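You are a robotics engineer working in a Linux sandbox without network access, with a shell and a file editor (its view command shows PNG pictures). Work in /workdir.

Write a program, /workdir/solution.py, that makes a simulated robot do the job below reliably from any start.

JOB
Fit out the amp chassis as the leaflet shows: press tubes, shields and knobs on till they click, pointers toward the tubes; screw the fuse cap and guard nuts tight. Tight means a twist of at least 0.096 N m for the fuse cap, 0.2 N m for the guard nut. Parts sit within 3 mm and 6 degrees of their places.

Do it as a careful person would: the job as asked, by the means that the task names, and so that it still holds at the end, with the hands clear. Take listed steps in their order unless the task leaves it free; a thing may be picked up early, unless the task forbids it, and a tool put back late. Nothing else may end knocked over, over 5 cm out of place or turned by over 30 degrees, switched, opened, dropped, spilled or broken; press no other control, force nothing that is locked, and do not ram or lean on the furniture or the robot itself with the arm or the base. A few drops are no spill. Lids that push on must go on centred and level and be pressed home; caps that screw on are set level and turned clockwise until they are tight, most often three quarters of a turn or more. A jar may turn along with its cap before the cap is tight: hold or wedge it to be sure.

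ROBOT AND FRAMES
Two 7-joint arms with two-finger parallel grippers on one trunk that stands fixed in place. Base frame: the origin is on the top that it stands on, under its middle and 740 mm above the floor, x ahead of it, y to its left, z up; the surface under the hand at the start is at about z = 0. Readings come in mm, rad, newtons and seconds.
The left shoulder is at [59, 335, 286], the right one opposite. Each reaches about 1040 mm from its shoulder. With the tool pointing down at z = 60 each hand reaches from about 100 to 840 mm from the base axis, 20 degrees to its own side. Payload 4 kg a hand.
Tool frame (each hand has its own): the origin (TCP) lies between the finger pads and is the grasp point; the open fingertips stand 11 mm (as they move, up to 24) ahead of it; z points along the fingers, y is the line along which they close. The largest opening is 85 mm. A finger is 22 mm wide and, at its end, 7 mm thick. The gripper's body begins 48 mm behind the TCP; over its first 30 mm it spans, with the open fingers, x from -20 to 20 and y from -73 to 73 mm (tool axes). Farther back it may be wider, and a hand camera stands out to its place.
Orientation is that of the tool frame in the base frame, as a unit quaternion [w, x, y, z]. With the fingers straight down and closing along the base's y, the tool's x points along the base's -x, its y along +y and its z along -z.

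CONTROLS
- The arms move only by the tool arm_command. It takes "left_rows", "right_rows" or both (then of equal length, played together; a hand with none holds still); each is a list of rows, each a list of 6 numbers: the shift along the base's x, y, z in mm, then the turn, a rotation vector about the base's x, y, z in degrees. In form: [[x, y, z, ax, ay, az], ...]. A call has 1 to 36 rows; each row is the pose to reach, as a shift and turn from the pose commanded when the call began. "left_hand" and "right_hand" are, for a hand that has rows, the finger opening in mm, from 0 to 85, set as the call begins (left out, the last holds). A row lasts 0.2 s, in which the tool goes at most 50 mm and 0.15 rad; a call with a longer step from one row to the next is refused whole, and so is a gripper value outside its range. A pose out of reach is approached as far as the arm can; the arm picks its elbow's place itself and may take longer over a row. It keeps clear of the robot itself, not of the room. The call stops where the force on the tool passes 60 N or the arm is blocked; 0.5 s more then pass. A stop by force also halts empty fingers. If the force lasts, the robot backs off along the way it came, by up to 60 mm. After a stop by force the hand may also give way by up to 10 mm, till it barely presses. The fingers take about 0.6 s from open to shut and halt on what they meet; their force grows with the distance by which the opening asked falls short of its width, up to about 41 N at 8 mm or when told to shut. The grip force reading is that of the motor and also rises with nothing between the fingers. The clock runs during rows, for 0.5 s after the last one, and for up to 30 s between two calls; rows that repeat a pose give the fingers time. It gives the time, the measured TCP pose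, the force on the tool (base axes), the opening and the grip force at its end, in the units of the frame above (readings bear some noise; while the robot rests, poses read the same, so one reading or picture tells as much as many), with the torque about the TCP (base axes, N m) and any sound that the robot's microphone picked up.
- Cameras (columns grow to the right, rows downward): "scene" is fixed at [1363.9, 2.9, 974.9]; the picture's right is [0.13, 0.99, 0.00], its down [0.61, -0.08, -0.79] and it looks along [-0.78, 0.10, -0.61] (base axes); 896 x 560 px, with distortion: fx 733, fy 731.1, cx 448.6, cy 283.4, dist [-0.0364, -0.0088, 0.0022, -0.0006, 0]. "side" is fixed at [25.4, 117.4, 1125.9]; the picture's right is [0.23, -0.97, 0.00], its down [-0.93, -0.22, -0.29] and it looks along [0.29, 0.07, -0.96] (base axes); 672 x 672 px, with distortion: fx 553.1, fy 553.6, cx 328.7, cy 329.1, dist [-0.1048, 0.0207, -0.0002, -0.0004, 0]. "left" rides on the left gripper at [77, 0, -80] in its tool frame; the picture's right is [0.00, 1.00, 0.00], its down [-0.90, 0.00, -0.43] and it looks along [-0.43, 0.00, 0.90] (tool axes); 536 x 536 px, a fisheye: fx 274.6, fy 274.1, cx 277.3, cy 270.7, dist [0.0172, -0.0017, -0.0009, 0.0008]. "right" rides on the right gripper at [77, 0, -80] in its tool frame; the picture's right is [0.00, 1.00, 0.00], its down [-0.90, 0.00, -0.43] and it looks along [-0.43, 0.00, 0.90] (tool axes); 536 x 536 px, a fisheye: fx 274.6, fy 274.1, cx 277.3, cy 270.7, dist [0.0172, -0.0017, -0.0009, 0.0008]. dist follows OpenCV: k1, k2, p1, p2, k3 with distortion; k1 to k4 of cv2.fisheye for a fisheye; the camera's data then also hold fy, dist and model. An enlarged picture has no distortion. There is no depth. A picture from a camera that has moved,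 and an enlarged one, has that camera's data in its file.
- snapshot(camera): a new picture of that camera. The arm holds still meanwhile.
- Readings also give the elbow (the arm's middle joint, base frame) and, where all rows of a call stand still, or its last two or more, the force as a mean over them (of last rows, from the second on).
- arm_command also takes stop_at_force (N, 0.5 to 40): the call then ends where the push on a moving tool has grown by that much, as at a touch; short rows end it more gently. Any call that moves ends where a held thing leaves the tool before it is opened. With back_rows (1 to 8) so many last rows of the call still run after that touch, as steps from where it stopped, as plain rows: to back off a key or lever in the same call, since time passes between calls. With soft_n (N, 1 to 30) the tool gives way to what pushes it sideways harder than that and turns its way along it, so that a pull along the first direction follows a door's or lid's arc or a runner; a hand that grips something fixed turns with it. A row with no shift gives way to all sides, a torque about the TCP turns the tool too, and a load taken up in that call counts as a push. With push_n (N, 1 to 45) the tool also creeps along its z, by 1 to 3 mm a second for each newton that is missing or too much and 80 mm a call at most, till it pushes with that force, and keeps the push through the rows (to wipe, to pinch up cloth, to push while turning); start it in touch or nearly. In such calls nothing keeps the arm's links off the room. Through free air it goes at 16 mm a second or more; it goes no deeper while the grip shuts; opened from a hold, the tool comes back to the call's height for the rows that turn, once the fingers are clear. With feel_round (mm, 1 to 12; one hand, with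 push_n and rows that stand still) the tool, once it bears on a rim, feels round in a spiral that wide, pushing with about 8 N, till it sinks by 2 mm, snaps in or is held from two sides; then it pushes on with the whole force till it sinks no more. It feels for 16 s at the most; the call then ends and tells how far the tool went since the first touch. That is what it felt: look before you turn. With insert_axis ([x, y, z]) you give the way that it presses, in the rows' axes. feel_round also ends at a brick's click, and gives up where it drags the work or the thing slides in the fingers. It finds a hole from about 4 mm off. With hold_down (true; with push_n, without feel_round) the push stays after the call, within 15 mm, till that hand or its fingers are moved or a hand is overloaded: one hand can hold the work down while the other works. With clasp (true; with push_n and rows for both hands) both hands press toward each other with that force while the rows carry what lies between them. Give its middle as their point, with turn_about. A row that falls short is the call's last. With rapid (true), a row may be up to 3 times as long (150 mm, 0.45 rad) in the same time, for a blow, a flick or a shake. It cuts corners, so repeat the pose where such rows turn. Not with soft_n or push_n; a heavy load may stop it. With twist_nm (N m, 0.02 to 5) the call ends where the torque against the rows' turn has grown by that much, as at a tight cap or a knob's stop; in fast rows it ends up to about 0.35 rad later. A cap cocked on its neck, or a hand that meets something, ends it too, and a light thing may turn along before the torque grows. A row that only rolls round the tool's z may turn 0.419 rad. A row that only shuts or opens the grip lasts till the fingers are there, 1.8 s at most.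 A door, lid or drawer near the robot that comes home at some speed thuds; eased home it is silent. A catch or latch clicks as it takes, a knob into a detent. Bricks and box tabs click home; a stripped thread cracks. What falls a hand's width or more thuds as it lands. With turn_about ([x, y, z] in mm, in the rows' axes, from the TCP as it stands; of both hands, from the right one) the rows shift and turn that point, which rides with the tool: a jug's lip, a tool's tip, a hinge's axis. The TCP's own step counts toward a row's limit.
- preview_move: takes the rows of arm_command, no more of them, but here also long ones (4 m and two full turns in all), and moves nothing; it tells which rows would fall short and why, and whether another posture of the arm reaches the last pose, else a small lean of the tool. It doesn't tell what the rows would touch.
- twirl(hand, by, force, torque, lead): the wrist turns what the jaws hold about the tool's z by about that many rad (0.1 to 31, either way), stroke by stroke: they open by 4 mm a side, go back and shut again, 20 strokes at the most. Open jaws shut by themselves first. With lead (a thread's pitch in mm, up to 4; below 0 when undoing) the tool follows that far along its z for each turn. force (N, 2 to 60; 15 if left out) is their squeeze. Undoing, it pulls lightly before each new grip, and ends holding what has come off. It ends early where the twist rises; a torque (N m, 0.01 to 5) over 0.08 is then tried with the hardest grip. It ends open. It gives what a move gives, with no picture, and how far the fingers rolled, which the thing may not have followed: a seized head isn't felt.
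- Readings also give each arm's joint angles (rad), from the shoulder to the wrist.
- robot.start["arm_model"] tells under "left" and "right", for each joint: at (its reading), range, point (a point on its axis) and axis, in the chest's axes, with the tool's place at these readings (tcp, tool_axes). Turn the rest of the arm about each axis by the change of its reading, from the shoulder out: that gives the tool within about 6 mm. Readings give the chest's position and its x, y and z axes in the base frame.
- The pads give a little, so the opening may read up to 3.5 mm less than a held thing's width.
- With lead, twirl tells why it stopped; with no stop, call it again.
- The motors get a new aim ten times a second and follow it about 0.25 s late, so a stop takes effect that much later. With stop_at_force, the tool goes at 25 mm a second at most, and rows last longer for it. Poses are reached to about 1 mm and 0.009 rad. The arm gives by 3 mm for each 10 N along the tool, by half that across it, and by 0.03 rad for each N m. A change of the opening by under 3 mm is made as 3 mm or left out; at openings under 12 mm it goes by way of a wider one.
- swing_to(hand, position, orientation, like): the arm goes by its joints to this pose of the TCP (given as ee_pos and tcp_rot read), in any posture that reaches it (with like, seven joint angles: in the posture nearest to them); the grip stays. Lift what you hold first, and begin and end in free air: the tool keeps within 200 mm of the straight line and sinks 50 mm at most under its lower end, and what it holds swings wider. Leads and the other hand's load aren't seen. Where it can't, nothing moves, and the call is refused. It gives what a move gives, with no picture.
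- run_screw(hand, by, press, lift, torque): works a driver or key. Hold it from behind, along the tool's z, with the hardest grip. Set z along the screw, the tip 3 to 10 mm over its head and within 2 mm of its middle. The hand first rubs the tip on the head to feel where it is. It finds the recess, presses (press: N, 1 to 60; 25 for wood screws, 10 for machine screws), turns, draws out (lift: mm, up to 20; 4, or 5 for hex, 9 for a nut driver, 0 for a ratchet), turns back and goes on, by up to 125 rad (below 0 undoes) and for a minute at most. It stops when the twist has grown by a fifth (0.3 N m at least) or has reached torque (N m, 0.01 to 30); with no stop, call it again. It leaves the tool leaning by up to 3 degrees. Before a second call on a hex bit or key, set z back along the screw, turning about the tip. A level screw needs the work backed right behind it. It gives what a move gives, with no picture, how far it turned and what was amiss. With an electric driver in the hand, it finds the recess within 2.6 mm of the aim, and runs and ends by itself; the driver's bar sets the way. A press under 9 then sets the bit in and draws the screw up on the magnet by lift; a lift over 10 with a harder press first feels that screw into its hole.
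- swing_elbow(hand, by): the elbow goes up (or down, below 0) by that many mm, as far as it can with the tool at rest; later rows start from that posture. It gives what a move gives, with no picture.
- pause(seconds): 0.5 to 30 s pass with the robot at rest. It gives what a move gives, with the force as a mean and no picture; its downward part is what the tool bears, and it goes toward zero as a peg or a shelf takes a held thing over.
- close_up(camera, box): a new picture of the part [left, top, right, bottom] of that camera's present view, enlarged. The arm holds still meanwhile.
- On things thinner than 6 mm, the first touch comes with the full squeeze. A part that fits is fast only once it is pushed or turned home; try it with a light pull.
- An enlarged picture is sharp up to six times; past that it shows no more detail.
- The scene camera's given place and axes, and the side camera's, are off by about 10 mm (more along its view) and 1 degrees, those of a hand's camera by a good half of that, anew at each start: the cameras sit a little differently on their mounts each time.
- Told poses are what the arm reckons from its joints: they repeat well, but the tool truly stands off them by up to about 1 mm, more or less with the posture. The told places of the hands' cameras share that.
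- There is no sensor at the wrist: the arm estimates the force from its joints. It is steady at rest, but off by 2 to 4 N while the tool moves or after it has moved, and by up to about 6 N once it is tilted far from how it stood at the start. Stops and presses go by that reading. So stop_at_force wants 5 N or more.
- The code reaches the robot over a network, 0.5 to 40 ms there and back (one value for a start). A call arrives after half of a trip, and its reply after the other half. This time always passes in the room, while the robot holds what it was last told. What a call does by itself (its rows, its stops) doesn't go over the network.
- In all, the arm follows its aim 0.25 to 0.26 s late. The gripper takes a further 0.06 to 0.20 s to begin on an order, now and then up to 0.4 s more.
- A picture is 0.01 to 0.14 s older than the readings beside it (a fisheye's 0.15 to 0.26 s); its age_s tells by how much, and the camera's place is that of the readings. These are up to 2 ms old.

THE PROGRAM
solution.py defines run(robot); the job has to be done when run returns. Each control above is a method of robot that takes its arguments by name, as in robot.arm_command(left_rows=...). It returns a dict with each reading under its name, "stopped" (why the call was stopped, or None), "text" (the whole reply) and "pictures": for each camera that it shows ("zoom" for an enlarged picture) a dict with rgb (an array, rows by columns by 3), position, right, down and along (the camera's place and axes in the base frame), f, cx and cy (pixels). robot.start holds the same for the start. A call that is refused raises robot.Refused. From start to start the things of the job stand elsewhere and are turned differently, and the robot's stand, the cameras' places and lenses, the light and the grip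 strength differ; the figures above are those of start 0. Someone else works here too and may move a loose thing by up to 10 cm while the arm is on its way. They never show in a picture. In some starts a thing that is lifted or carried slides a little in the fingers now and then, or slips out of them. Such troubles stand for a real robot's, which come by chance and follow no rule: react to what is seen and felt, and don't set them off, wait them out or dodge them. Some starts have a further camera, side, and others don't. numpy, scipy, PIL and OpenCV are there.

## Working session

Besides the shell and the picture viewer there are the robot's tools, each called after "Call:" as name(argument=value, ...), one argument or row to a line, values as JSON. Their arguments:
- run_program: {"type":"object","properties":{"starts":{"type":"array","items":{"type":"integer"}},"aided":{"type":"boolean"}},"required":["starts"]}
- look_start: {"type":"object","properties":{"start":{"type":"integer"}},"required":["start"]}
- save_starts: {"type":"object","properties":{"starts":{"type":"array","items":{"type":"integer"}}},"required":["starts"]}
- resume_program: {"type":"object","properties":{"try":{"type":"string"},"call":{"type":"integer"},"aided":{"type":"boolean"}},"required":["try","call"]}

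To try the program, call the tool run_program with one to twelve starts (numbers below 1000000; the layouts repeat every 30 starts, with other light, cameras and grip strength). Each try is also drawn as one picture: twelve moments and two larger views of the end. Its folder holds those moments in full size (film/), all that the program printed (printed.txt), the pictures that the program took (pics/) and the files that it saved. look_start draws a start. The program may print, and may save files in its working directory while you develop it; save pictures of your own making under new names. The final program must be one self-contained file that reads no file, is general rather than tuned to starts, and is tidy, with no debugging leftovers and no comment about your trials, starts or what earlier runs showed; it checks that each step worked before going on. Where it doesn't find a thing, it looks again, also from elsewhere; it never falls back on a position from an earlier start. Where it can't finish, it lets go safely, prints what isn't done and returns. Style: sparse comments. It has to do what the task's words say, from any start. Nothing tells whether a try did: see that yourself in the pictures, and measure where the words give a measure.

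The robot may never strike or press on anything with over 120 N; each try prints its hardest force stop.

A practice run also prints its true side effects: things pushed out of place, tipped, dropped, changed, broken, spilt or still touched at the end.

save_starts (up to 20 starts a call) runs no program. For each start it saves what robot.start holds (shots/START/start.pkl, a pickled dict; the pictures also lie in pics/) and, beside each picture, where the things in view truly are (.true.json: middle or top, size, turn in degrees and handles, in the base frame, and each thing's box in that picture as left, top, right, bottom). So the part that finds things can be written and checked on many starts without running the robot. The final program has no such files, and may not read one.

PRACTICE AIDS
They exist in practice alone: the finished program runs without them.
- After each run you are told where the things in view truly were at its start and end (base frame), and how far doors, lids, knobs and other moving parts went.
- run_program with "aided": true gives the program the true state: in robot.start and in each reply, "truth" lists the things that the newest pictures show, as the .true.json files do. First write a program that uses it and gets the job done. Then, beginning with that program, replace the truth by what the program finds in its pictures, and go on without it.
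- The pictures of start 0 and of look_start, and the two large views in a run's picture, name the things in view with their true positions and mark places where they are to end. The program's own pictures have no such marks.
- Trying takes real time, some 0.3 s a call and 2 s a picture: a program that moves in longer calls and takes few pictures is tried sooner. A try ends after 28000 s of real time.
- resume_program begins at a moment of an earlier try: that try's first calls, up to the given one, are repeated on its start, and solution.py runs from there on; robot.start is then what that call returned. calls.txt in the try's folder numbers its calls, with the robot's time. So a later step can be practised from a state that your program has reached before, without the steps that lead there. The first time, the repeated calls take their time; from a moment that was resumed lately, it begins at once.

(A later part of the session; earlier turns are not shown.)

```bash
cd /workdir; cat dev/p7_job.py dev/patch.py
```

```text
# ---------------------------------------------------------------- the cell

FIXTURES = ("tube tray", "parts tray", "cable tray", "bin", "leaflet")
SURE = 0.3


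class Cell:
    """The robot's readings and what is known of the things round it."""

    def __init__(self, robot):
        self.robot, self.now, self.clicked = robot, dict(robot.start), False
        self.fixed = {kind: Thing(kind, np.eye(4)) for kind in ("table", "room", "trunk", "unseen")}
        self.loose, self.done, self.rng = [], [], np.random.default_rng(0)
        self.lost, self.failures = None, 0
        self.arms = [Arm(self, name) for name in HANDS]

    def call(self, name, **arguments):
        try:
            reply = getattr(self.robot, name)(**arguments)
        except self.robot.Refused as refusal:
            raise Trouble(f"{name} was refused: {refusal}") from None
        self.now.update(reply)
        self.clicked |= bool(re.search("heard:.*(snap|click)", reply["text"]))
        return reply

    @property
    def chassis(self):
        return self.fixed["chassis"]

    def seated(self, kind, place):
        return Thing(kind, self.chassis.pose @ frame((*place, SEATS[kind].home)))

    @property
    def things(self):
        return [*self.fixed.values(), *self.loose, *(arm.column for arm in self.arms), *(self.seated(*step) for step in self.done)]

    def besides(self, part):
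        return [thing for thing in self.things if thing is not part]

    def make_way(self, arm):
        for other in self.arms:
            if other is not arm and norm(other.q - other.parked) > 0.15:
                other.travel(other.parked)

    def arm_near(self, point):
        return self.arms[int(point[1] < 0)]

    def survey(self):
        """Find the chassis, set both cameras true by it, and find everything else."""
        arms, views = sorted(self.arms, key=lambda arm: abs(arm.pose[1, 3])), []
        for _ in range(3):
            views += arms[0].look([(290, y, 50) for y in (-110, 0, 110)], 370, views, 180)
            chassis = find_flat("chassis", views)
            if chassis and fit(chassis, views, FLAT, reaches=(25, 18, 12, 8, 5), arm=arms[0]).sureness > 0.3:
                break
        else:
            raise Trouble("the chassis is not to be seen")
        self.fixed["chassis"], views = chassis, []
        for arm in arms:
            self.calibrate(arm, arm is arms[0])
            views += self.sweep(arm)
        for kind in FIXTURES:
            if not (fixture := find_flat(kind, views)):
                views += [view for arm in arms for view in self.sweep(arm, views)]
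            if fixture := fixture or find_flat(kind, views):
                self.fixed[kind] = fit(fixture, views, FLAT, reaches=(20, 12, 8, 5, 4))
        del self.fixed["unseen"]
        self.take_in(views)

    def calibrate(self, arm, first):
        targets = apply(self.chassis.pose, [(0, 90, 60), (-40, 0, 60), (20, 90, 60), (-50, -70, 60)] * 2)
        seen = Thing("chassis", self.chassis.pose)
        fit(seen, arm.look(targets, 250), vec(9, 9, 9, 1e-5, 1e-5, 1), reaches=(22, 16, 12, 8, 5, 4, 3, 3), arm=arm)
        if first:
            self.chassis.pose = lifted(seen.pose, -seen.pose[2, 3])
        arm.shift += self.chassis.pose[:3, 3] - seen.pose[:3, 3]

    def sweep(self, arm, earlier=()):
        x, y = self.chassis.pose[:2, 3]
        places = [(-150, 60), (20, 20), (150, 150), (160, 330), (120, 480), (0, 500), (-160, 470), (0, 330), (-170, 250), (0, 230)]
        return arm.look([(max(x + a, 130), y + arm.side * b, 10) for a, b in places], 380, earlier, 180)

    def take_in(self, views, near=UP, radius=70):
        """Add what the views show to the loose parts, and forget what was known near a point."""
        seated, fixed, fresh = [self.seated(*step) for step in self.done], list(self.fixed.values()), []
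        for part in sorted((p for kind in PARTS for p in find_parts(kind, views, fixed)), key=lambda part: -part.sureness):
            if clearance(part.middle[None, None], 0, fixed)[0] > -2 and not any(same_place(part, t) for t in seated + fresh):
                fresh.append(part)
        kept = [part for part in self.loose if norm(part.middle - near) > radius]
        self.loose = kept + [part for part in fresh if not any(same_place(part, t) for t in kept)]

    def inspect(self, point, distance=200):
        views = self.arm_near(point).look([point] * 3, distance)
        self.take_in(views, point)
        return views

    def left_over(self, kind):
        """The loose parts of a kind, and how many more there must be."""
        count = PARTS[kind] - sum(step[0] == kind for step in self.done)
        parts = sorted((part for part in self.loose if part.kind == kind), key=lambda part: -part.sureness)[:count]
        return parts, count - len(parts)

    def seek(self, kind, near, spare=0):
        """Look about, first near a point, till no more than the spare parts of a kind are missing."""
        views = []
        for arm in sorted(self.arms, key=lambda arm: arm is not self.arm_near(near)) * 2:
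            if self.left_over(kind)[1] > spare:
                views += self.sweep(arm, views)
                self.take_in(views[-20:], near, 0)

    def find(self, kind):
        """A loose part of the kind, seen from close by."""
        where = self.chassis.middle
        for _ in range(6):
            parts, missing = self.left_over(kind)
            self.seek(kind, where, len(parts) + missing - 1)
            if not (parts := self.left_over(kind)[0]):
                break
            guess = max(parts, key=lambda part: part.middle[2] + 30 * self.failures * self.rng.random())
            if part := self.closer(guess):
                return part
            where = guess.middle
        raise Trouble(f"no {kind} is to be found")

    def closer(self, part):
        self.inspect(part.middle, 300 if part.kind == "guard" else 200)
        seen = [p for p in self.loose if p.kind == part.kind and p.sureness > SURE and norm(p.middle - part.middle) < 50]
        return min(seen, key=lambda p: norm(p.middle - part.middle), default=None)

    def grasps(self, part):
        """After failures the order is shuffled, so that another grasp gets its turn."""
        options = grasps(part, self.besides(part))
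        luck = {id(grasp.hold): self.rng.normal(0, 0.5 * min(self.failures, 3)) for grasp in options}
        return sorted((grasp._replace(cost=grasp.cost + luck[id(grasp.hold)]) for grasp in options), key=lambda grasp: grasp.cost)


def same_place(a, b):
    if a.kind == b.kind == "guard":
        return True
    return min(a.distance(b.middle[None])[0], b.distance(a.middle[None])[0]) < 2


# ---------------------------------------------------------------- handling

def pick(cell, plan):
    arm, part, grasp, hold = plan.arm, plan.part, plan.grasp, plan.grasp.hold
    cell.make_way(arm)
    arm.grip(grasp.opening)
    arm.travel(picking(arm, grasp, arm.obstacles(part))[0])
    before = part.pose
    view = arm.picture(part.middle, {"guard": 180, **dict.fromkeys(SMALL, 80)}.get(part.kind, 130))
    fit(part, [view.suited(part.kind)], vec(0.3, 0.3, 0.01, 1e-4, 1e-4, 0.005), reaches=(5, 4, 3))
    if part.sureness < 0.25 or norm(part.pose[:3, 3] - before[:3, 3]) > 6:
        raise Trouble(f"the {part.kind} is not where it was")
    tool = part.pose @ inv(before) @ grasp.tool
    arm.line(backed(tool, 45))
    for _ in range(2):
        if not arm.line(tool, step=3, stop_at_force=7):
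            break
    if reached := norm(arm.pose[:3, 3] - tool[:3, 3]) < 2.5:
        arm.grip(hold.width - 10)
    if not reached or abs(arm.width - hold.width) > 3.5:
        let_go(arm, grasp.opening)
        raise Trouble(f"the fingers missed the {part.kind}")
    cell.loose.remove(part)
    off, arm.held, arm.gripped = inv(arm.pose) @ tool, part, arm.width
    arm.in_hand = frame(off[:3, 3] * (1, 0, 1), turn(rotvec(off[:3, :3]) * (0, 1, 0))) @ hold.pose
    if arm.line(lifted(arm.aim, 70), step=5, stop_at_force=25):
        let_go(arm, grasp.opening)
        raise Trouble(f"the {part.kind} does not come up")


def let_go(arm, opening=None):
    if arm.held:
        arm.held.pose = arm.load
        arm.cell.loose.append(arm.held)
    arm.held = None
    arm.grip(opening or arm.width + 9)
    arm.line(backed(arm.aim, 60), step=10)


def bring(arm, goal):
    """Carry the held part to above the goal; the tool's pose at the goal."""
    _, tool, q = placing(arm, Hold(arm.in_hand, arm.gripped, 0, 0), goal, arm.obstacles(), 0.3)
    arm.travel(q)
    return tool


def put_down(arm, goal):
    arm.sink(lifted(bring(arm, goal), -4))
    let_go(arm)


def push(cell, part, yielding=()):
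    """Shove the part to where it can be grasped; whether there was a way."""
    if not (found := best_push(cell.arms, part, cell.besides(part), yielding)):
        return False
    arm, q, start, stroke, rolls = found
    cell.make_way(arm)
    arm.grip(0)
    arm.travel(q)
    arm.line(backed(start, 45))
    stopped = arm.line(lifted(start, -6 * rolls), step=3, stop_at_force=6)
    if rolls:
        arm.line(shifted(arm.aim, stroke), step=3, push_n=5)
    elif not stopped:
        arm.line(shifted(start, stroke), step=4, stop_at_force=9)
    part.pose = shifted(part.pose, (arm.pose[:3, 3] - start[:3, 3]) * (1, 1, 0) / (1 + rolls))
    arm.line(backed(shifted(arm.aim, -2 * (not rolls) * unit(stroke)), 60), step=10)
    return True


def relocate(cell, part, goal=None):
    """Put the part somewhere else, and so that it can go on from there to the goal if there is one."""
    things = cell.besides(part)
    options = cell.grasps(part)
    for rest in rests(part, cell.arms, things) if options else ():
        plan = best_plan(cell.arms, part, options, rest, things, 6)
        if plan and (goal is None or leads_on(cell, Thing(part.kind, rest.poses[0]), goal, things)):
            pick(cell, plan)
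            put_down(plan.arm, rest)
            return True
    return False


def make_room(cell, part, goal):
    if relocate(cell, part, goal) or push(cell, part):
        return
    skin = apply(part.pose, part.skin())
    for other in sorted((t for t in cell.loose if t is not part), key=lambda t: t.distance(skin).min())[:3]:
        if other.distance(skin).min() < 70 and (other := cell.closer(other)) and (relocate(cell, other) or push(cell, other)):
            return
    if not (part := cell.closer(part)) or not push(cell, part, cell.loose):
        raise Trouble("there is no way to take the next part")


def leads_on(cell, part, goal, things):
    if part.axis[2] < 0.5 and goal.slant < 45:
        goal = next(rests(part, cell.arms, things))
    return best_plan(cell.arms, part, grasps(part, things), goal, things, 1)


def recover(cell):
    """After trouble, put down what a hand holds, and look for what has slipped out."""
    for arm in cell.arms:
        if arm.held:
            arm.line(lifted(arm.aim, 30), step=10, stop_at_force=15)
            arm.held.pose, hold = arm.load, Hold(arm.in_hand, arm.gripped, 0, 0)
            goals = (rest for rest in rests(arm.held, cell.arms, cell.things) if placing(arm, hold, rest, arm.obstacles())[0] < np.inf)
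            if not (goal := next(goals, None)):
                raise Trouble(f"there is no place to put the {arm.held.kind} down")
            put_down(arm, goal)
    if part := cell.lost:
        cell.lost, below = None, part.middle * (1, 1, 0) + 40 * UP
        cell.inspect(below, 320)
        cell.seek(part.kind, below)


# ---------------------------------------------------------------- fitting

def insert(cell, arm, kind, goal):
    """Lower the held part into its seat."""
    seat = SEATS[kind]
    low = lifted(bring(arm, goal), seat.rest - seat.home - 3)
    arm.picture(arm.load[:3, 3], 150)
    cell.clicked, caught = False, (seat.ledge - seat.rest) / 2 + 3
    if arm.sink(low) > caught:
        arm.through([arm.aim] * 3, push_n=10, feel_round=4, insert_axis=[0, 0, -1])
        if arm.sink(lifted(arm.aim, low[2, 3] - arm.aim[2, 3])) > caught:
            arm.line(lifted(arm.aim, seat.over - arm.load[2, 3]), step=5, stop_at_force=15)
            raise Trouble(f"the {kind} does not go into its seat")


def come_over(cell, part, options, goal, opening):
    """Bring the better hand to above a part in its seat; the arm, and the tool's pose for the hold."""
    things = cell.besides(part)
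    plans = [(*placing(arm, hold, goal, things + arm.other.aside), arm, hold) for arm in cell.arms for hold in options]
    _, tool, q, arm, _ = min(plans, key=lambda plan: plan[0] + plan[4].cost + norm(plan[3].pose[:3, 3] - part.middle) / 300)
    cell.make_way(arm)
    arm.grip(opening)
    arm.travel(q)
    return arm, tool


def press_on_top(cell, part, home):
    hold = Hold(frame((0, 0, tip(0) + home.high[2] + 2), DOWN), 0, 0, 0)
    arm, tool = come_over(cell, part, [hold], Goal(home.pose @ spins(15), 25), 0)
    arm.sink(lifted(tool, -4))
    arm.press(46)
    arm.line(backed(arm.aim, 60))


def screw(cell, part, home):
    """Run the part down stroke by stroke, till the pads slip on it against the full twist."""
    seat, width = SEATS[part.kind], BANDS[part.kind][0][2]
    goal = Goal(home.pose @ spins(6), 35, screwed=True)
    arm, tool = come_over(cell, part, [hold for hold in holds(part.kind) if hold.slant == 0], goal, width + 9)
    things, ends = arm.obstacles(part), []
    for way in (-5, 5):
        end, q = 3 * way, arm.kin.track(arm.q, tool)[0]
        while abs(end) < 90:
            q, reached = arm.kin.track(q, pose := goal.rolled(tool, end + way))
            if not reached or arm.kin.slack(q) < 0.1 or hand_gap(pose[None], width + 9, things)[0] < 1:
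                break
            end += way
        ends.append(end)

    def roll(start, end, opening):
        high = lifted(tool, max(height, 0))
        arm.through([goal.rolled(high, by) for by in np.linspace(start, end, int(abs(end - start) / 8) + 2)[1:]], opening)
        return arm.read("ft_torque")[2]

    height, at, met = np.clip(part.pose[2, 3], seat.home, seat.rest) - seat.home, 0, 0
    if not arm.line(lifted(tool, height), step=4, stop_at_force=9):
        while height > -3 and met < 2:
            roll(at, ends[0], None if at else width + 9)
            twist, at, gripped = roll(*ends, width - 10), ends[1], arm.width
            arm.grip(width + 9)
            height -= (ends[1] - ends[0]) / 360
            met = met + 1 if twist - arm.read("ft_torque")[2] > TIGHT and height < 1.5 else 0
            if abs(gripped - width) > 3:
                break
    let_go(arm, width + 9)
    if met < 2:
        raise Trouble(f"the {part.kind} does not get tight")


def sits(part, home, slack=3):
    off = inv(home.pose) @ part.pose
    return norm(off[:2, 3]) < slack and angle(off[:3, 2], UP) < 3 * slack and -4 < off[2, 3] < 10


def install(cell, kind, place):
    seat, home = SEATS[kind], cell.seated(kind, place)
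    part = next((part for part in cell.loose if part.kind == kind and kind in THREADED and sits(part, home)), None)
    if not part:
        part = cell.find(kind)
        home = cell.seated(kind, place)
        goal = Goal(home.pose @ symmetries(kind), seat.over - seat.home, seat.slant)
        if not (plan := best_plan(cell.arms, part, cell.grasps(part), goal, cell.besides(part))):
            return make_room(cell, part, goal)
        pick(cell, plan)
        insert(cell, plan.arm, kind, goal)
        if kind in CLICKING:
            plan.arm.press(28)
        let_go(plan.arm)
        plan.arm.picture(home.middle, 150)
    try:
        if kind in THREADED:
            screw(cell, part, home)
        if kind in CLICKING and not cell.clicked:
            press_on_top(cell, part, home)
        if kind in CLICKING and not cell.clicked:
            raise Trouble(f"the {kind} does not click")
    except Trouble:
        cell.inspect(home.middle)
        raise
    cell.loose.remove(part)
    cell.done.append((kind, place))


def run(robot):
    cell = Cell(robot)
    steps = [(kind, place) for kind, seat in SEATS.items() for place in seat.places]
    try:
        cell.survey()
        for step in steps:
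            cell.failures = 0
            for _ in range(12):
                try:
                    recover(cell)
                    install(cell, *step)
                except Trouble as trouble:
                    print(trouble)
                    cell.failures += 1
                if step in cell.done:
                    break
            else:
                break
        recover(cell)
        cell.make_way(None)
    except Trouble as trouble:
        print(trouble)
    missing = [kind for kind, place in steps if (kind, place) not in cell.done]
    print("Not done: " + ", ".join(missing) if missing else "All parts are fitted.")
import os,pickle,time,builtins,traceback,sys
np.set_printoptions(precision=1,suppress=True,linewidth=200)
_NAME={'power tube':'power tube','rectifier tube':'rectifier','preamp tube':'preamp tube','tube shield':'shield','guard nut':'guard nut','fuse cap':'fuse cap','fuse':'fuse','pointer knob':'knob','tube guard':'guard'}
class D: cell=None; shots=[]; n=0; truth=[]; f=None; extra=True; cpu=0; last=None
def log(*a):
    if D.f is None: D.f=open('log.txt','w'); os.makedirs('im',exist_ok=True)
    builtins.print(f"{D.n} {D.cell.now['t']:.0f}" if D.cell else '',*a,file=D.f,flush=True)
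def print(*a):
    log('!!',*a)
    if str(a[0]).startswith(('Not','All')): builtins.print(*a,D.cell.now['t'])
def versus(kind,T):
    c=apply(T,(3*(kind=='knob'),0,Thing(kind,T).high[2]/2)); L=[t for t in D.truth if _NAME.get(t['name'])==kind]; own=f'{c} t{angle(T[:3,2],UP):.1f}'
    if not L: return own
    t=min(L,key=lambda t:norm(c-t['centre'])); d=c-t['centre']
    if kind=='knob' and norm(d)>20: return own
    return own+f" err{d} dt{angle(T[:3,2],UP)-t['tilt']:.1f}"+(f" dyaw{(yaw_of(T)-t['yaw'])%180-90:.1f}" if kind in('knob','guard') else '')
_call=Cell.call
def call(s,name,**k):
    D.cell=s; cpu=time.process_time()-D.cpu
    try: r=_call(s,name,**k)
    except Trouble as e: log('REFUSED',name,e,np.array(k.get('like',0))); raise
    D.n+=1; D.truth=r.get('truth',D.truth); D.last=r; h=k.get('hand') or ('left' if 'left_rows' in k else 'right' if 'right_rows' in k else None)
    if h:
        arm=s.arms[HANDS.index(h)]; who=[f.name for f in traceback.extract_stack()[-8:-1] if f.name not in('call','through','line','swing','follow','travel','w')][-2:]
        note=[l[:150] for l in r['text'].split('\n') if l.startswith(('heard','stopped','fingers','felt','feel','note','since'))]
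        if who[-1:]==['roll'] or who[:1]==['screw']: note.append(str([(t['centre'][2],t['yaw']) for t in D.truth if t['name'] in('guard nut','fuse cap') and norm(np.array(t['centre'])-arm.pose[:3,3])<40]))
        log('  ',name[:5],h[0],*who,arm.pose[:3,3],'d',arm.pose[:3,3]-(np.array(k['position'])+arm.bias if 'position' in k else arm.aim[:3,3]+k[h+'_rows'][-1][:3]),'F',arm.read('force'),f"Mz{arm.read('ft_torque')[2]:.2f} w{arm.width}",*note,'| '+versus(arm.held.kind,arm.load) if arm.held else '',f'cpu{cpu:.0f}' if cpu>3 else '')
        if k.get('feel_round') or name=='twirl': log('TEXT',[l for l in r['text'].split('\n') if not l.startswith(('left_','right_','t:','chest'))])
    D.cpu=time.process_time()
    return r
Cell.call=call
def keep(z,**k):
    c=D.cell; cv2.imwrite(f'im/{len(D.shots)}.jpg',z['rgb'][...,::-1],[cv2.IMWRITE_JPEG_QUALITY,96,cv2.IMWRITE_JPEG_SAMPLING_FACTOR,cv2.IMWRITE_JPEG_SAMPLING_FACTOR_444])
    D.shots.append(dict(k,f=z['f'],c=vec(z['cx'],z['cy'])-.5,call=D.n,t=c.now['t'],truth=D.truth,loose=[(p.kind,p.pose,getattr(p,'sureness',0)) for p in c.loose],done=list(c.done),held=[(a.held.kind,a.load,a.name) for a in c.arms if a.held],arms=[(a.pose,a.width,a.q) for a in c.arms]))
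    if len(D.shots)%10==0: dump()
def dump():
    c=D.cell; pickle.dump(dict(shots=D.shots,fixed={k:t.pose for k,t in c.fixed.items()},mount={a.name:a.mount for a in c.arms},shift={a.name:a.shift for a in c.arms}),open('shots.pkl','wb'))
_picture=Arm.picture
def picture(s,target,half=135):
    v=_picture(s,target,half); tag=[f.name for f in traceback.extract_stack()[-6:-1] if f.name not in('look','w','picture')][-1]
    keep(D.last['pictures']['zoom'],hand=s.name,tool=shifted(v.tool,-s.shift),w=s.width,tag=tag,target=np.array(target)); log('   pic',len(D.shots)-1,tag)
    return v
Arm.picture=picture
def scene(target,tag,half=70):
    S=D.cell.robot.start['pictures']['scene']; R=np.column_stack([S['right'],S['down'],S['along']]); X=(target+20*UP-S['position'])@R; u,v=(X[:2]/X[2]*S['f']+(S['cx'],S['cy'])).astype(int).tolist()
    z=D.cell.call('close_up',camera='scene',box=[u-half,v-half,u+half,v+half])['pictures']['zoom']
    keep(z,hand='scene',tool=frame(z['position'],Rotation.from_matrix(np.column_stack([z['right'],z['down'],z['along']])).as_matrix()),w=85,tag=tag,target=np.array(target))
def wrapped(owner,name,before=None,after=None):
    f=owner[name] if isinstance(owner,dict) else getattr(owner,name)
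    def w(*a,**k):
        if before: before(*a,**k)
        r=f(*a,**k)
        if after: after(r,*a,**k)
        return r
    owner.__setitem__(name,w) if isinstance(owner,dict) else setattr(owner,name,w)
G=globals()
wrapped(G,'install',lambda c,k,p:log('== install',k,p))
wrapped(G,'relocate',lambda c,p,g=None:log('== relocate',p.kind),lambda r,*a:log('== relocated',r))
wrapped(G,'best_push',None,lambda r,a,p,*t:log('== push',p.kind,r and (r[0].name,r[2][:3,3],r[3],r[4])))
wrapped(G,'pick',lambda c,p:log(f'== pick {p.arm.name} slant{p.grasp.hold.slant} w{p.grasp.hold.width} open{p.grasp.opening} tilt{tilt(p.grasp.tool):.0f} cost{p.cost:.1f} hold',p.grasp.hold.pose[:3,3]))
wrapped(G,'screw',lambda c,p,h:log('== screw',p.kind))
wrapped(G,'press_on_top',lambda c,p,h:log('== top',p.kind))
wrapped(Cell,'closer',None,lambda r,c,p:log('== closer',p.kind,p.middle,'->',r and f'{versus(r.kind,r.pose)} s{r.sureness:.2f}'))
wrapped(Cell,'survey',None,lambda r,c:log('== survey',c.chassis.pose[:2,3],yaw_of(c.chassis.pose),[a.shift for a in c.arms],*[f'\n     {p.kind} {versus(p.kind,p.pose)} s{p.sureness:.2f}' for p in c.loose]))
_run=run
def run(robot):
    try: _run(robot)
    except Exception: log(traceback.format_exc()); builtins.print(traceback.format_exc()[-600:])
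    finally:
        if D.cell: dump()
        for t in D.truth: log('END',t['name'],t['centre'],t['tilt'],t['yaw'])
```

```bash
cd /workdir; cat dev/p5_sight.py dev/dry.py dev/sub.py
```

```text
# ---------------------------------------------------------------- sight

# A small U-Net that marks, for each layer, the pixels inside that layer's outlines.
# Each step has a kind (fold down, residual, up, plain, output), a kernel size and a number of channels.
NETWORK = [("d", 3, 24), ("r", 3, 24), ("d", 1, 40), ("r", 3, 40), ("d", 1, 64), ("r", 3, 64), ("d", 1, 80),
           ("r", 3, 80), ("r", 3, 80), ("r", 3, 80), ("u", 1, 64), ("r", 3, 64), ("r", 3, 64), ("u", 1, 40),
           ("r", 3, 40), ("r", 3, 40), ("p", 1, 72), ("o", 1, len(LAYERS))]


def quarter_turn(n):
    """How n channels trade places when the picture turns by a quarter."""
    k = np.arange(n)
    return np.where((k < 8) | (n < 20), k, k // 4 * 4 + (k + 1) % 4)


@functools.cache
def weights():
    """Kernels and biases; weights that a quarter turn maps onto each other are stored once."""
    data, out, before = io.BytesIO(lzma.decompress(base64.b85decode("".join(WEIGHTS.split())))), [], 3
    for kind, size, n in NETWORK:
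        order = quarter_turn(before)
        if kind == "d":
            order = np.rot90(np.arange(4 * before).reshape(2, 2, before))[..., order].ravel()
        index = first = np.arange(size * size * len(order) * n).reshape(size, size, -1, n)
        for _ in range(3):
            index = np.rot90(index)[:, :, order][..., quarter_turn(n)]
            first = np.minimum(first, index)
        slot = np.unique(first.ravel(), return_inverse=True)[1].reshape(size * size, -1, n)
        scale, *bias = np.frombuffer(data.read(4 * n + 4), "<f4")
        out.append((np.frombuffer(data.read(slot.max() + 1), np.int8)[slot] * scale, np.array(bias)))
        before = n
    return out


def segment(rgb):
    x, skips = np.sqrt(rgb.astype(np.float32) / 255) * 4 - 2, []
    for (kind, size, n), (kernel, bias) in zip(NETWORK, weights()):
        if kind == "d":
            skips.append(x)
            x = np.dstack([x[i::2, j::2] for i in (0, 1) for j in (0, 1)])
        side = len(x)
        wide = side + size - 1
        flat = np.pad(x, ((size // 2, size // 2 + 1), (size // 2, size // 2), (0, 0))).reshape(-1, x.shape[2])
        y = bias + sum(flat[k // size * wide + k % size:][:side * wide] @ w for k, w in enumerate(kernel))
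        y = y.reshape(side, wide, n)[:, :side]
        if kind == "u":
            x = cv2.resize(y, None, fx=2, fy=2) + skips.pop()
        else:
            x = y if kind == "o" else np.maximum(y + x if kind == "r" else y, 0)
    return dict(zip(LAYERS, np.ascontiguousarray(x.transpose(2, 0, 1))))


class View:
    """The network's layers for one enlarged picture, with the poses of the tool and its camera."""

    def __init__(self, rgb, f, centre, tool, mount, depth, width, grain=0.85):
        side = 16 * round(len(rgb) * np.clip(depth / f / grain, 0.2, 1.6) / 16)
        self.finer = functools.cache(lambda: type(self)(rgb, f, centre, tool, mount, depth, width, 0.47)) if depth / f < 0.7 else None
        self.layers = segment(cv2.resize(rgb, (side, side), interpolation=cv2.INTER_AREA if side < len(rgb) else cv2.INTER_LINEAR))
        self.size = side // 4
        self.f, self.c = f * self.size / len(rgb), centre * self.size / len(rgb) - 0.5
        self.tool, self.pose = tool, tool @ mount
        balls = hand_balls(round(min(width, 85)))
        balls = balls[(balls[:, 2] > -100) & (np.abs(balls[:, 0]) < 30)]
        P = apply(tool, balls[:, :3])
        uv, r = self.project(P), (balls[:, 3] + 6) * self.f / self.depth(P)
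        rise = r[:, None] ** 2 - (np.arange(self.size) - uv[:, :1]) ** 2
        self.hand_top = np.where(rise > 0, uv[:, 1:] - np.sqrt(np.abs(rise)), self.size).min(0)

    def suited(self, kind):
        return self.finer() if kind in SMALL and self.finer else self

    @property
    def eye(self):
        return self.pose[:3, 3]

    def depth(self, P):
        return (P - self.eye) @ self.pose[:3, 2]

    def project(self, P):
        X = (P - self.eye) @ self.pose[:3, :3]
        return X[..., :2] / np.maximum(X[..., 2:], 0.1) * self.f + self.c

    def rays(self, uv):
        return np.insert((uv - self.c) / self.f, 2, 1, -1) @ self.pose[:3, :3].T

    def shows(self, uv, past_hand=False):
        inside = (np.abs(uv - self.size / 2 + 0.5) < self.size / 2 - 2).all(-1)
        return inside & (past_hand | (uv[..., 1] < self.hand_top[np.clip(uv[..., 0], 0, self.size - 1).astype(int)]))

    def chance(self, layer, uv):
        flat = uv.reshape(-1, 2).astype(np.float32)
        grid = np.resize(flat, (len(flat) // 256 + 1, 256, 2))
        logit = cv2.remap(self.layers[layer], grid, None, cv2.INTER_LINEAR, borderMode=cv2.BORDER_REPLICATE)
        return expit(logit.ravel()[:len(flat)].reshape(uv.shape[:-1]))

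    def edges(self, thing, reach, past_hand=False):
        """Rows along each outline: a point, its outward way, how far out the edge lies, its weight and the most it could weigh."""
        rows = [np.zeros((0, 9))]
        for layer, points in PIECES[thing.kind]:
            P = apply(thing.pose, points)
            P = P[self.depth(P) > 30]
            uv = self.project(P)
            if len(P) < 3 or not self.shows(uv, True).any():
                continue
            a = cv2.convexHull(uv.astype(np.float32), returnPoints=False)[:, 0]
            b = np.roll(a, -1)
            length = norm(uv[b] - uv[a])
            end = np.cumsum(length)
            s = np.arange(0.5, end[-1], max(1.5, end[-1] / 90))
            k = np.searchsorted(end, s)
            X = P[b[k]] + (P[a[k]] - P[b[k]]) * ((end[k] - s) / length[k])[:, None]
            at, normal, mm = self.project(X), unit(uv[b] - uv[a])[k, ::-1] * (1, -1), self.depth(X) / self.f
            steps = np.linspace(-1, 1, 17) * np.maximum(reach / mm, 2)[:, None]
            chance = self.chance(layer, at[:, None] + normal[:, None] * steps[..., None])
            drop = np.maximum(-np.diff(chance), 0)
            peak = drop ** 3 + 1e-15
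            offset = np.sum(peak * (steps[:, 1:] + steps[:, :-1]) / 2, 1) / peak.sum(1)
            clear = np.minimum(2.2 * drop.max(1) / (steps[:, 1] - steps[:, 0]), drop.sum(1))
            outward = np.column_stack([normal, -np.sum(normal * (at - self.c), 1) / self.f]) @ self.pose[:3, :3].T
            trust = np.full(len(X), LAYER_TRUST.get(layer, 1))
            rows.append(np.column_stack([X, outward, offset * mm, trust * clear ** 2, trust])[self.shows(at, past_hand)])
        return rows


SWELL = 3
LAYER_TRUST = {"foot": 0.5, "top": 0.7, "deck": 0.15}
SMALL = ("guard nut", "fuse cap", "fuse", "knob")
FREE, FLAT = vec(30, 30, 30, 1, 1, 1), vec(30, 30, 0.01, 1e-5, 1e-5, 1)


def nudged(T, step, about):
    R = turn(step[3:])
    return frame(about + step[:3] + R @ (T[:3, 3] - about), R @ T[:3, :3])


def fit(thing, views, spread=FREE, axes=np.eye(3), reaches=(9, 7, 5, 4, 3, 3), past_hand=False, arm=None):
    """Move the thing onto its outlines, by about the spread at most (mm and rad, in the axes); with an arm, also find its camera's mount."""
    prior = 1 / np.r_[spread, vec(10, 10, 10, 0.02, 0.02, 0.02) if arm else np.full(6, 1e-7)] ** 2
    total = np.zeros(12)
    for reach in reaches:
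        middle, blocks = thing.middle, []
        for view in views:
            for rows in view.edges(thing, reach, past_hand):
                X, m, R, weight = rows[:, :3], rows[:, 3:6], view.tool[:3, :3], rows[:, 7:8]
                J = np.hstack([m @ axes, np.cross(X - middle, m) @ axes, -m @ R, -np.cross(X - view.eye, m) @ R, rows[:, 6:7]])
                # An outline may come out a little too wide or too narrow all round.
                blocks.append(np.hstack([J - (weight * J).sum(0) / (weight.sum() + SWELL), weight]))
        J, offset, weight = np.split(np.vstack(blocks), (12, 13), 1)
        step = np.zeros((12, 1))
        for scale in (reach, reach / 3, reach / 6):
            W = J * weight / (1 + ((offset - J @ step) / scale) ** 2)
            step = np.linalg.solve(W.T @ J + np.diag(prior), W.T @ offset - (prior * total)[:, None])
        step = step[:, 0]
        total += step
        thing.pose = nudged(thing.pose, np.r_[axes @ step[:3], axes @ step[3:6]], middle)
        if arm:
            arm.mount = nudged(arm.mount, step[6:], arm.mount[:3, 3])
            for view in views:
                view.pose = view.tool @ arm.mount
    thing.sureness = np.mean(sorted(match(thing, view, past_hand) for view in views)[-max(2, len(views) // 2):])
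    return thing


def match(thing, view, past_hand=False):
    """The share of the thing's outline that the view bears out."""
    offset, weight, most = np.vstack(view.edges(thing, 3, past_hand))[:, 6:].T
    return np.sum(weight * np.exp(-(offset / 2) ** 2)) / (most.sum() + 2)


def evidence(views, layer, P):
    """How far the views agree that the points lie within the layer, from -1 to 1."""
    total, seen = 0, 0.3
    for view in views:
        uv = view.project(P)
        shown = view.shows(uv)
        total, seen = total + shown * (2 * view.chance(layer, uv) - 1), seen + shown
    return total / seen


def find_flat(kind, views, floor=0):
    """Where a thing that stands flat fits best, seen from above."""
    grid = np.dstack([*np.meshgrid(np.arange(0, 760, 6), np.arange(-900, 900, 6)), np.zeros((300, 127))])
    rest, layers = LEAFLET if kind == "leaflet" else frame((0, 0, floor)), collections.defaultdict(list)
    for layer, points in PIECES[kind]:
        layers[layer].append(apply(rest, points[points[:, 0] < 90] if kind == "leaflet" else points))
    maps = {layer: evidence(views, layer, grid + UP * pieces[0][:, 2].mean()).astype(np.float32) for layer, pieces in layers.items()}
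    best = 0, None
    for yaw in range(-90, 270 if kind in ("chassis", "tube tray") else 90, 5):
        score = 0
        for layer, pieces in layers.items():
            stamp = np.zeros((101, 101), np.float32)
            for P in pieces:
                cv2.fillConvexPoly(stamp, cv2.convexHull(np.int32((P @ turn(UP, -yaw))[:, :2] / 6 + 50.5)), 1)
            stamp = (2 * stamp - cv2.dilate(stamp, np.ones((5, 5)))) / np.sqrt(stamp.sum())
            score = score + cv2.filter2D(maps[layer] + 0.5 * (maps[layer] != 0), -1, stamp, borderType=cv2.BORDER_CONSTANT)
        if score.max() > best[0]:
            best = score.max(), flat_frame(*grid.reshape(-1, 3)[score.argmax(), :2], yaw) @ rest
    return Thing(kind, best[1]) if best[0] > 0.5 else None


def contrast(kind, p, R, views, depth):
    """For a batch of middles and turns of a part, how much more its layers hold that far inside its outlines than outside."""
    ways, middle, total = ring(1, 24)[:, :2], Thing(kind, np.eye(4)).middle, 0
    for (layer, points), view in itertools.product(PIECES[kind], views):
        uv = view.project((points[::1 + len(points) // 48] - middle) @ R.swapaxes(1, 2) + p[:, None])
        rim = np.take_along_axis(uv, (uv @ ways[::2].T).argmax(1)[..., None], 1).repeat(2, 1)
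        rim, step = (rim + np.roll(rim, -1, 1)) / 2, ways * max(depth * view.f / view.depth(p[0]), 0.8)
        drop = view.chance(layer, rim - step) - view.chance(layer, rim + step)
        total = total + LAYER_TRUST.get(layer, 1) * (drop * view.shows(rim)).mean(1)
    return total


def search(kind, centre, views):
    """The part, with its middle near the centre, that the views bear out best."""
    rng, middle = np.random.default_rng(0), Thing(kind, np.eye(4)).middle
    resting = [spin(2, np.radians(np.arange(0, 360, 20))) @ spin(1, np.radians(lean)) for lean, _ in RESTS[kind]]
    R = np.vstack([*resting, Rotation.random(200, rng).as_matrix()])
    R = R[np.argsort(-contrast(kind, np.tile(centre, (len(R), 1)), R, views, 4))]
    seeds = []
    for r in R:
        seeds += [r] * all(angle(r.T, other.T)[2 * (kind != "knob"):].max() > 35 for other in seeds[:12])
    p, R = np.tile(centre, (len(seeds[:12]), 1)), np.array(seeds[:12])
    for size, kept in ((1, 8), (0.7, 6), (0.5, 4), (0.35, 3), (0.25, 3)):
        noise = rng.normal(size=(len(p), 24, 6)) * size * (np.arange(24) > 0)[:, None]
        p, R = (p[:, None] + noise[..., :3] * (1.5, 1.5, 3)).reshape(-1, 3), turn(0.2 * noise[..., 3:].reshape(-1, 3)) @ R.repeat(24, 0)
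        score = contrast(kind, p, R, views, 1.5 + 2 * size).reshape(-1, 24)
        best = (score.argmax(1) + 24 * np.arange(len(score)))[np.argsort(-score.max(1))[:kept]]
        p, R = p[best], R[best]
    parts = [fit(Thing(kind, frame(at - r @ middle, r)), views, reaches=(6, 4, 3, 3, 3)) for at, r in zip(p, R)]
    part = max(parts, key=lambda part: part.sureness + 0.02 * part.axis[2])
    if kind == "fuse" and part.axis[2] < 0:
        part.pose = part.pose @ frame(2 * middle, DOWN)
    return part


# How a part rests: its lean, and the height of its middle over what it rests on.
RESTS = {"power tube": [(0, 49), (93.4, 16.2)], "rectifier": [(0, 53.8), (89.5, 17.2)], "preamp tube": [(0, 39), (90, 10.4)],
         "shield": [(0, 31.2), (90, 15.9)], "guard nut": [(0, 6.6), (90, 12.3)], "fuse cap": [(0, 11.6), (90, 12.1)],
         "fuse": [(0, 16), (90, 3.1)], "knob": [(0, 10.6)]}
STANDING = ("shield", "guard nut", "fuse cap", "knob", "guard")


def at_rest(part, views, ground):
    """The part put down exactly on the table, the felt or the deck, if it can be there and the views agree."""
    lean, options = angle(part.axis, UP), []
    for (rest, height), floor in itertools.product(RESTS[part.kind], (0, 8, DECK)):
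        if abs(lean - rest) < 22 and abs(floor + height - part.middle[2]) < 7:
            step = np.r_[0, 0, floor + height - part.middle[2], unit(np.cross(UP, part.axis)) * np.radians(rest - lean)]
            exact = fit(Thing(part.kind, nudged(part.pose, step, part.middle)), views, FLAT, reaches=(4, 3, 3))
            gaps = [clearance(P[None], 0, ground)[0] for P in (apply(exact.pose, exact.skin()), exact.middle[None] - height * UP)]
            stable = gaps[0] > -3 and gaps[1] < 1.5 if rest or part.kind in STANDING else floor == 8
            options += [exact] * bool(stable and exact.sureness > 0.85 * part.sureness)
    return max(options, key=lambda option: option.sureness, default=part)


def find_parts(kind, views, ground):
    """The parts of a kind that two or more of the views show."""
    if kind == "guard":
        guard = find_flat(kind, views, 8)
        return [guard] if guard and fit(guard, views, vec(30, 30, 9, 0.02, 0.02, 1), reaches=(18, 12, 8, 5, 4, 3)).sureness > 0.2 else []
    layer, heights, views = PIECES[kind][0][0], np.arange(2, 170, 1.5)[:, None], [view.suited(kind) for view in views]
    P = [np.zeros((0, 3))]
    for view in views:
        heat = expit(view.layers["core"]) * expit(view.layers[layer])
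        uv = np.argwhere((heat > 0.08) & (heat == cv2.dilate(heat, np.ones((5, 5)))))[:, ::-1]
        P += [view.eye + ray * (heights - view.eye[2]) / min(ray[2], -0.3) for ray in view.rays(uv[view.shows(uv)])]
    P = np.vstack(P)
    if not len(P):
        return []
    uv = np.array([view.project(P) for view in views])
    shown = np.array([view.shows(at) for view, at in zip(views, uv)])
    votes = np.array([np.sqrt(view.chance("core", at) * view.chance(layer, at)) for view, at in zip(views, uv)]) * shown
    found = []
    while (support := (votes.sum(0) - votes.max(0)) * (votes.sum(0) > 0.3 * shown.sum(0))).max() > 0.3:
        best = support.argmax()
        near = [views[k] for rank, k in enumerate(np.argsort(-votes[:, best])[:6]) if rank < 2 or votes[k, best] > 0.15]
        part = at_rest(search(kind, P[best], near), near, ground)
        votes *= norm(uv - uv[:, best:best + 1]) > 3.5
        if part.sureness > 0.2:
            found.append(part)
    return sorted(found, key=lambda part: -part.sureness)
# plan-level dry run on the labelled layouts: dry.py layouts...
import os,sys,glob,pickle,time,traceback; os.environ['OPENBLAS_NUM_THREADS']='1'; sys.path.insert(0,'/workdir/dev')
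for _p in ('p1_core','p2_cam','p3_world','p5_sight','p4_arm','p6_plan','p7_job','fake'): exec(compile(open(f'/workdir/dev/{_p}.py').read(),_p,'exec'))
np.set_printoptions(precision=0,suppress=True,linewidth=170)
SC=pickle.load(open('/workdir/dev/scenes.pkl','rb')); RUNS=sorted(SC,key=lambda d:int(d.split('start')[1])%30); V=os.environ.get('V')
class FakeView:
    def __init__(s,rgb,f,c,tool,mount,*a): s.tool=tool; s.eye=(tool@mount)[:3,3]
    def suited(s,k): return s
View=FakeView
def fit(t,*a,**k): t.sureness=1; return t
def survey(c):
    for t in L:
        if t['kind'] not in PARTS: c.fixed[t['kind']]=Thing(t['kind'],t['pose'])
        elif t['span'][0]==0:
            T=t['pose'] if t['pose'] is not None else axis_frame(t['c'],turn((0,1,0),t['tilt'])@UP)@frame((0,0,-Thing(t['kind'],np.eye(4)).high[2]/2))
            c.loose.append(fit(Thing(t['kind'],T)))
    del c.fixed['unseen']
Cell.survey=survey; Cell.take_in=lambda *a:None
_grip=Arm.grip
def grip(s,w):
    _grip(s,w)
    if sys._getframe(1).f_code.co_name=='pick' and w<sys._getframe(1).f_locals['hold'].width: s.cell.now[s.name+'_width']=s.cell.robot.now[s.name+'_width']=w+10
Arm.grip=grip
_through=Arm.through
def through(s,p,width=None,**k):
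    r=_through(s,p,width,**k)
    if width and sys._getframe(1).f_code.co_name=='roll' and width<20: s.cell.now[s.name+'_width']=s.cell.robot.now[s.name+'_width']=width+10
    return r
Arm.through=through
def press(s,most): s.cell.clicked=True
Arm.press=press
def sink(s,T): s.line(lifted(T,4)); return 3
Arm.sink=sink
TIGHT=-1
def wrapped(name,f):
    g=globals()[name]
    def w(*a,**k): t0=time.process_time(); f(*a,**k); return g(*a,**k)
    globals()[name]=w
ev=[]
_bp=best_push
def best_push(a,p,t,y=()):
    r=_bp(a,p,t,y)
    if r: ev.append(f'{"ROLL" if r[4] else "PUSH"}{"!"*bool(y)} {p.kind} {norm(r[3]):.0f}')
    return r
wrapped('put_down',lambda arm,g:ev.append(f'PUT {arm.held.kind} t{angle(arm.held.axis,UP):.0f}>{angle(g.poses[0,:3,2],UP):.0f}'+(f' {arm.held.middle} > {g.poses[0][:3,3]}' if V else '')))
if V: wrapped('pick',lambda c,p:ev.append(f'\n {p.part.kind} {p.arm.name} s{p.grasp.hold.slant} w{p.grasp.hold.width} c{p.cost:.1f}'))
_route=Arm.route
def route(s,goal):
    w=_route(s,goal)
    if w is None and V:
        T=s.obstacles(); ev.append(f"noroute {s.name} {sys._getframe(2).f_code.co_name} {s.pose[:3,3]}>{s.kin.forward(goal)[0][7]} dq{np.degrees(goal-s.q)}"+' '.join(f"{t.kind}{g}" for t in T if (g:=s.gap(np.array([s.q,goal]),[t])).min()<12))
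    return w
Arm.route=route
_print=print
def print(*a):
    if not str(a[0]).startswith('All'): ev.append('!! '+str(a[0])[:70])
    if str(a[0]).startswith('there is no way'):
        f=a[0].__traceback__.tb_next.tb_frame.f_locals; c=f['cell']; pickle.dump(dict(part=(f['part'].kind,f['part'].pose),loose=[(t.kind,t.pose) for t in c.loose],done=c.done,step=(f['kind'],f['place'])),open(f'/tmp/stuck{n}.pkl','wb')); raise KeyError('stuck')
for n in map(int,sys.argv[1:]):
    L=SC[RUNS[n]]; r=Fake(n); t0=time.process_time(); ev.clear()
    try: run(r)
    except KeyError: pass
    except Exception: ev.append(traceback.format_exc()[-700:])
    _print(n,f"robot {r.now['t']:.0f} cpu {time.process_time()-t0:.0f}",'; '.join(k+(f' x{m}' if (m:=len(list(g)))>1 else '') for k,g in itertools.groupby(ev)),flush=True)

def restore(n):
    global L
    L=SC[RUNS[n]]; c=Cell(Fake(n)); c.survey(); S=pickle.load(open(f'/tmp/stuck{n}.pkl','rb')); c.loose=[fit(Thing(*t)) for t in S['loose']]; c.done=S['done']; part=min(c.loose,key=lambda t:norm(t.pose-S['part'][1]).sum())
    kind,place=S['step']; seat=SEATS[kind]; home=c.seated(kind,place)
    return c,part,Goal(home.pose@symmetries(kind),seat.over-seat.home,seat.slant)
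def topview(c,part,R=220,s=1.5):
    g=np.arange(-R,R,1/s); P=np.dstack([*np.meshgrid(g,g,indexing='ij'),np.zeros((len(g),len(g)))])*-1+part.middle*(1,1,0); im=np.zeros(P.shape,'u1')
    for z in (2,6,12,20,28,40,52,70,100,140,200):
        for t in c.things: im[t.distance(P+z*UP,1)<0]=(0,0,255) if t is part else (0,200,255) if t in c.loose else [60+min(z*2,190)]*3
    e=-(apply(part.pose,(0,0,part.high[2]))-part.middle)[:2]*s+R*s; cv2.circle(im,(int(e[1]),int(e[0])),3,(255,255,255),-1)
    return im
def sub(p,a,b):
    p='/workdir/dev/'+p+'.py' if '/' not in p else p
    s=open(p).read(); assert s.count(a)==1,(p,a,s.count(a)); open(p,'w').write(s.replace(a,b))
def span(p,a,b,new):
    p='/workdir/dev/'+p+'.py' if '/' not in p else p
    s=open(p).read(); assert s.count(a)==1,(p,a,s.count(a)); i=s.index(a); j=s.index(b,i+1) if b else len(s); open(p,'w').write(s[:i]+new+s[j:])
```

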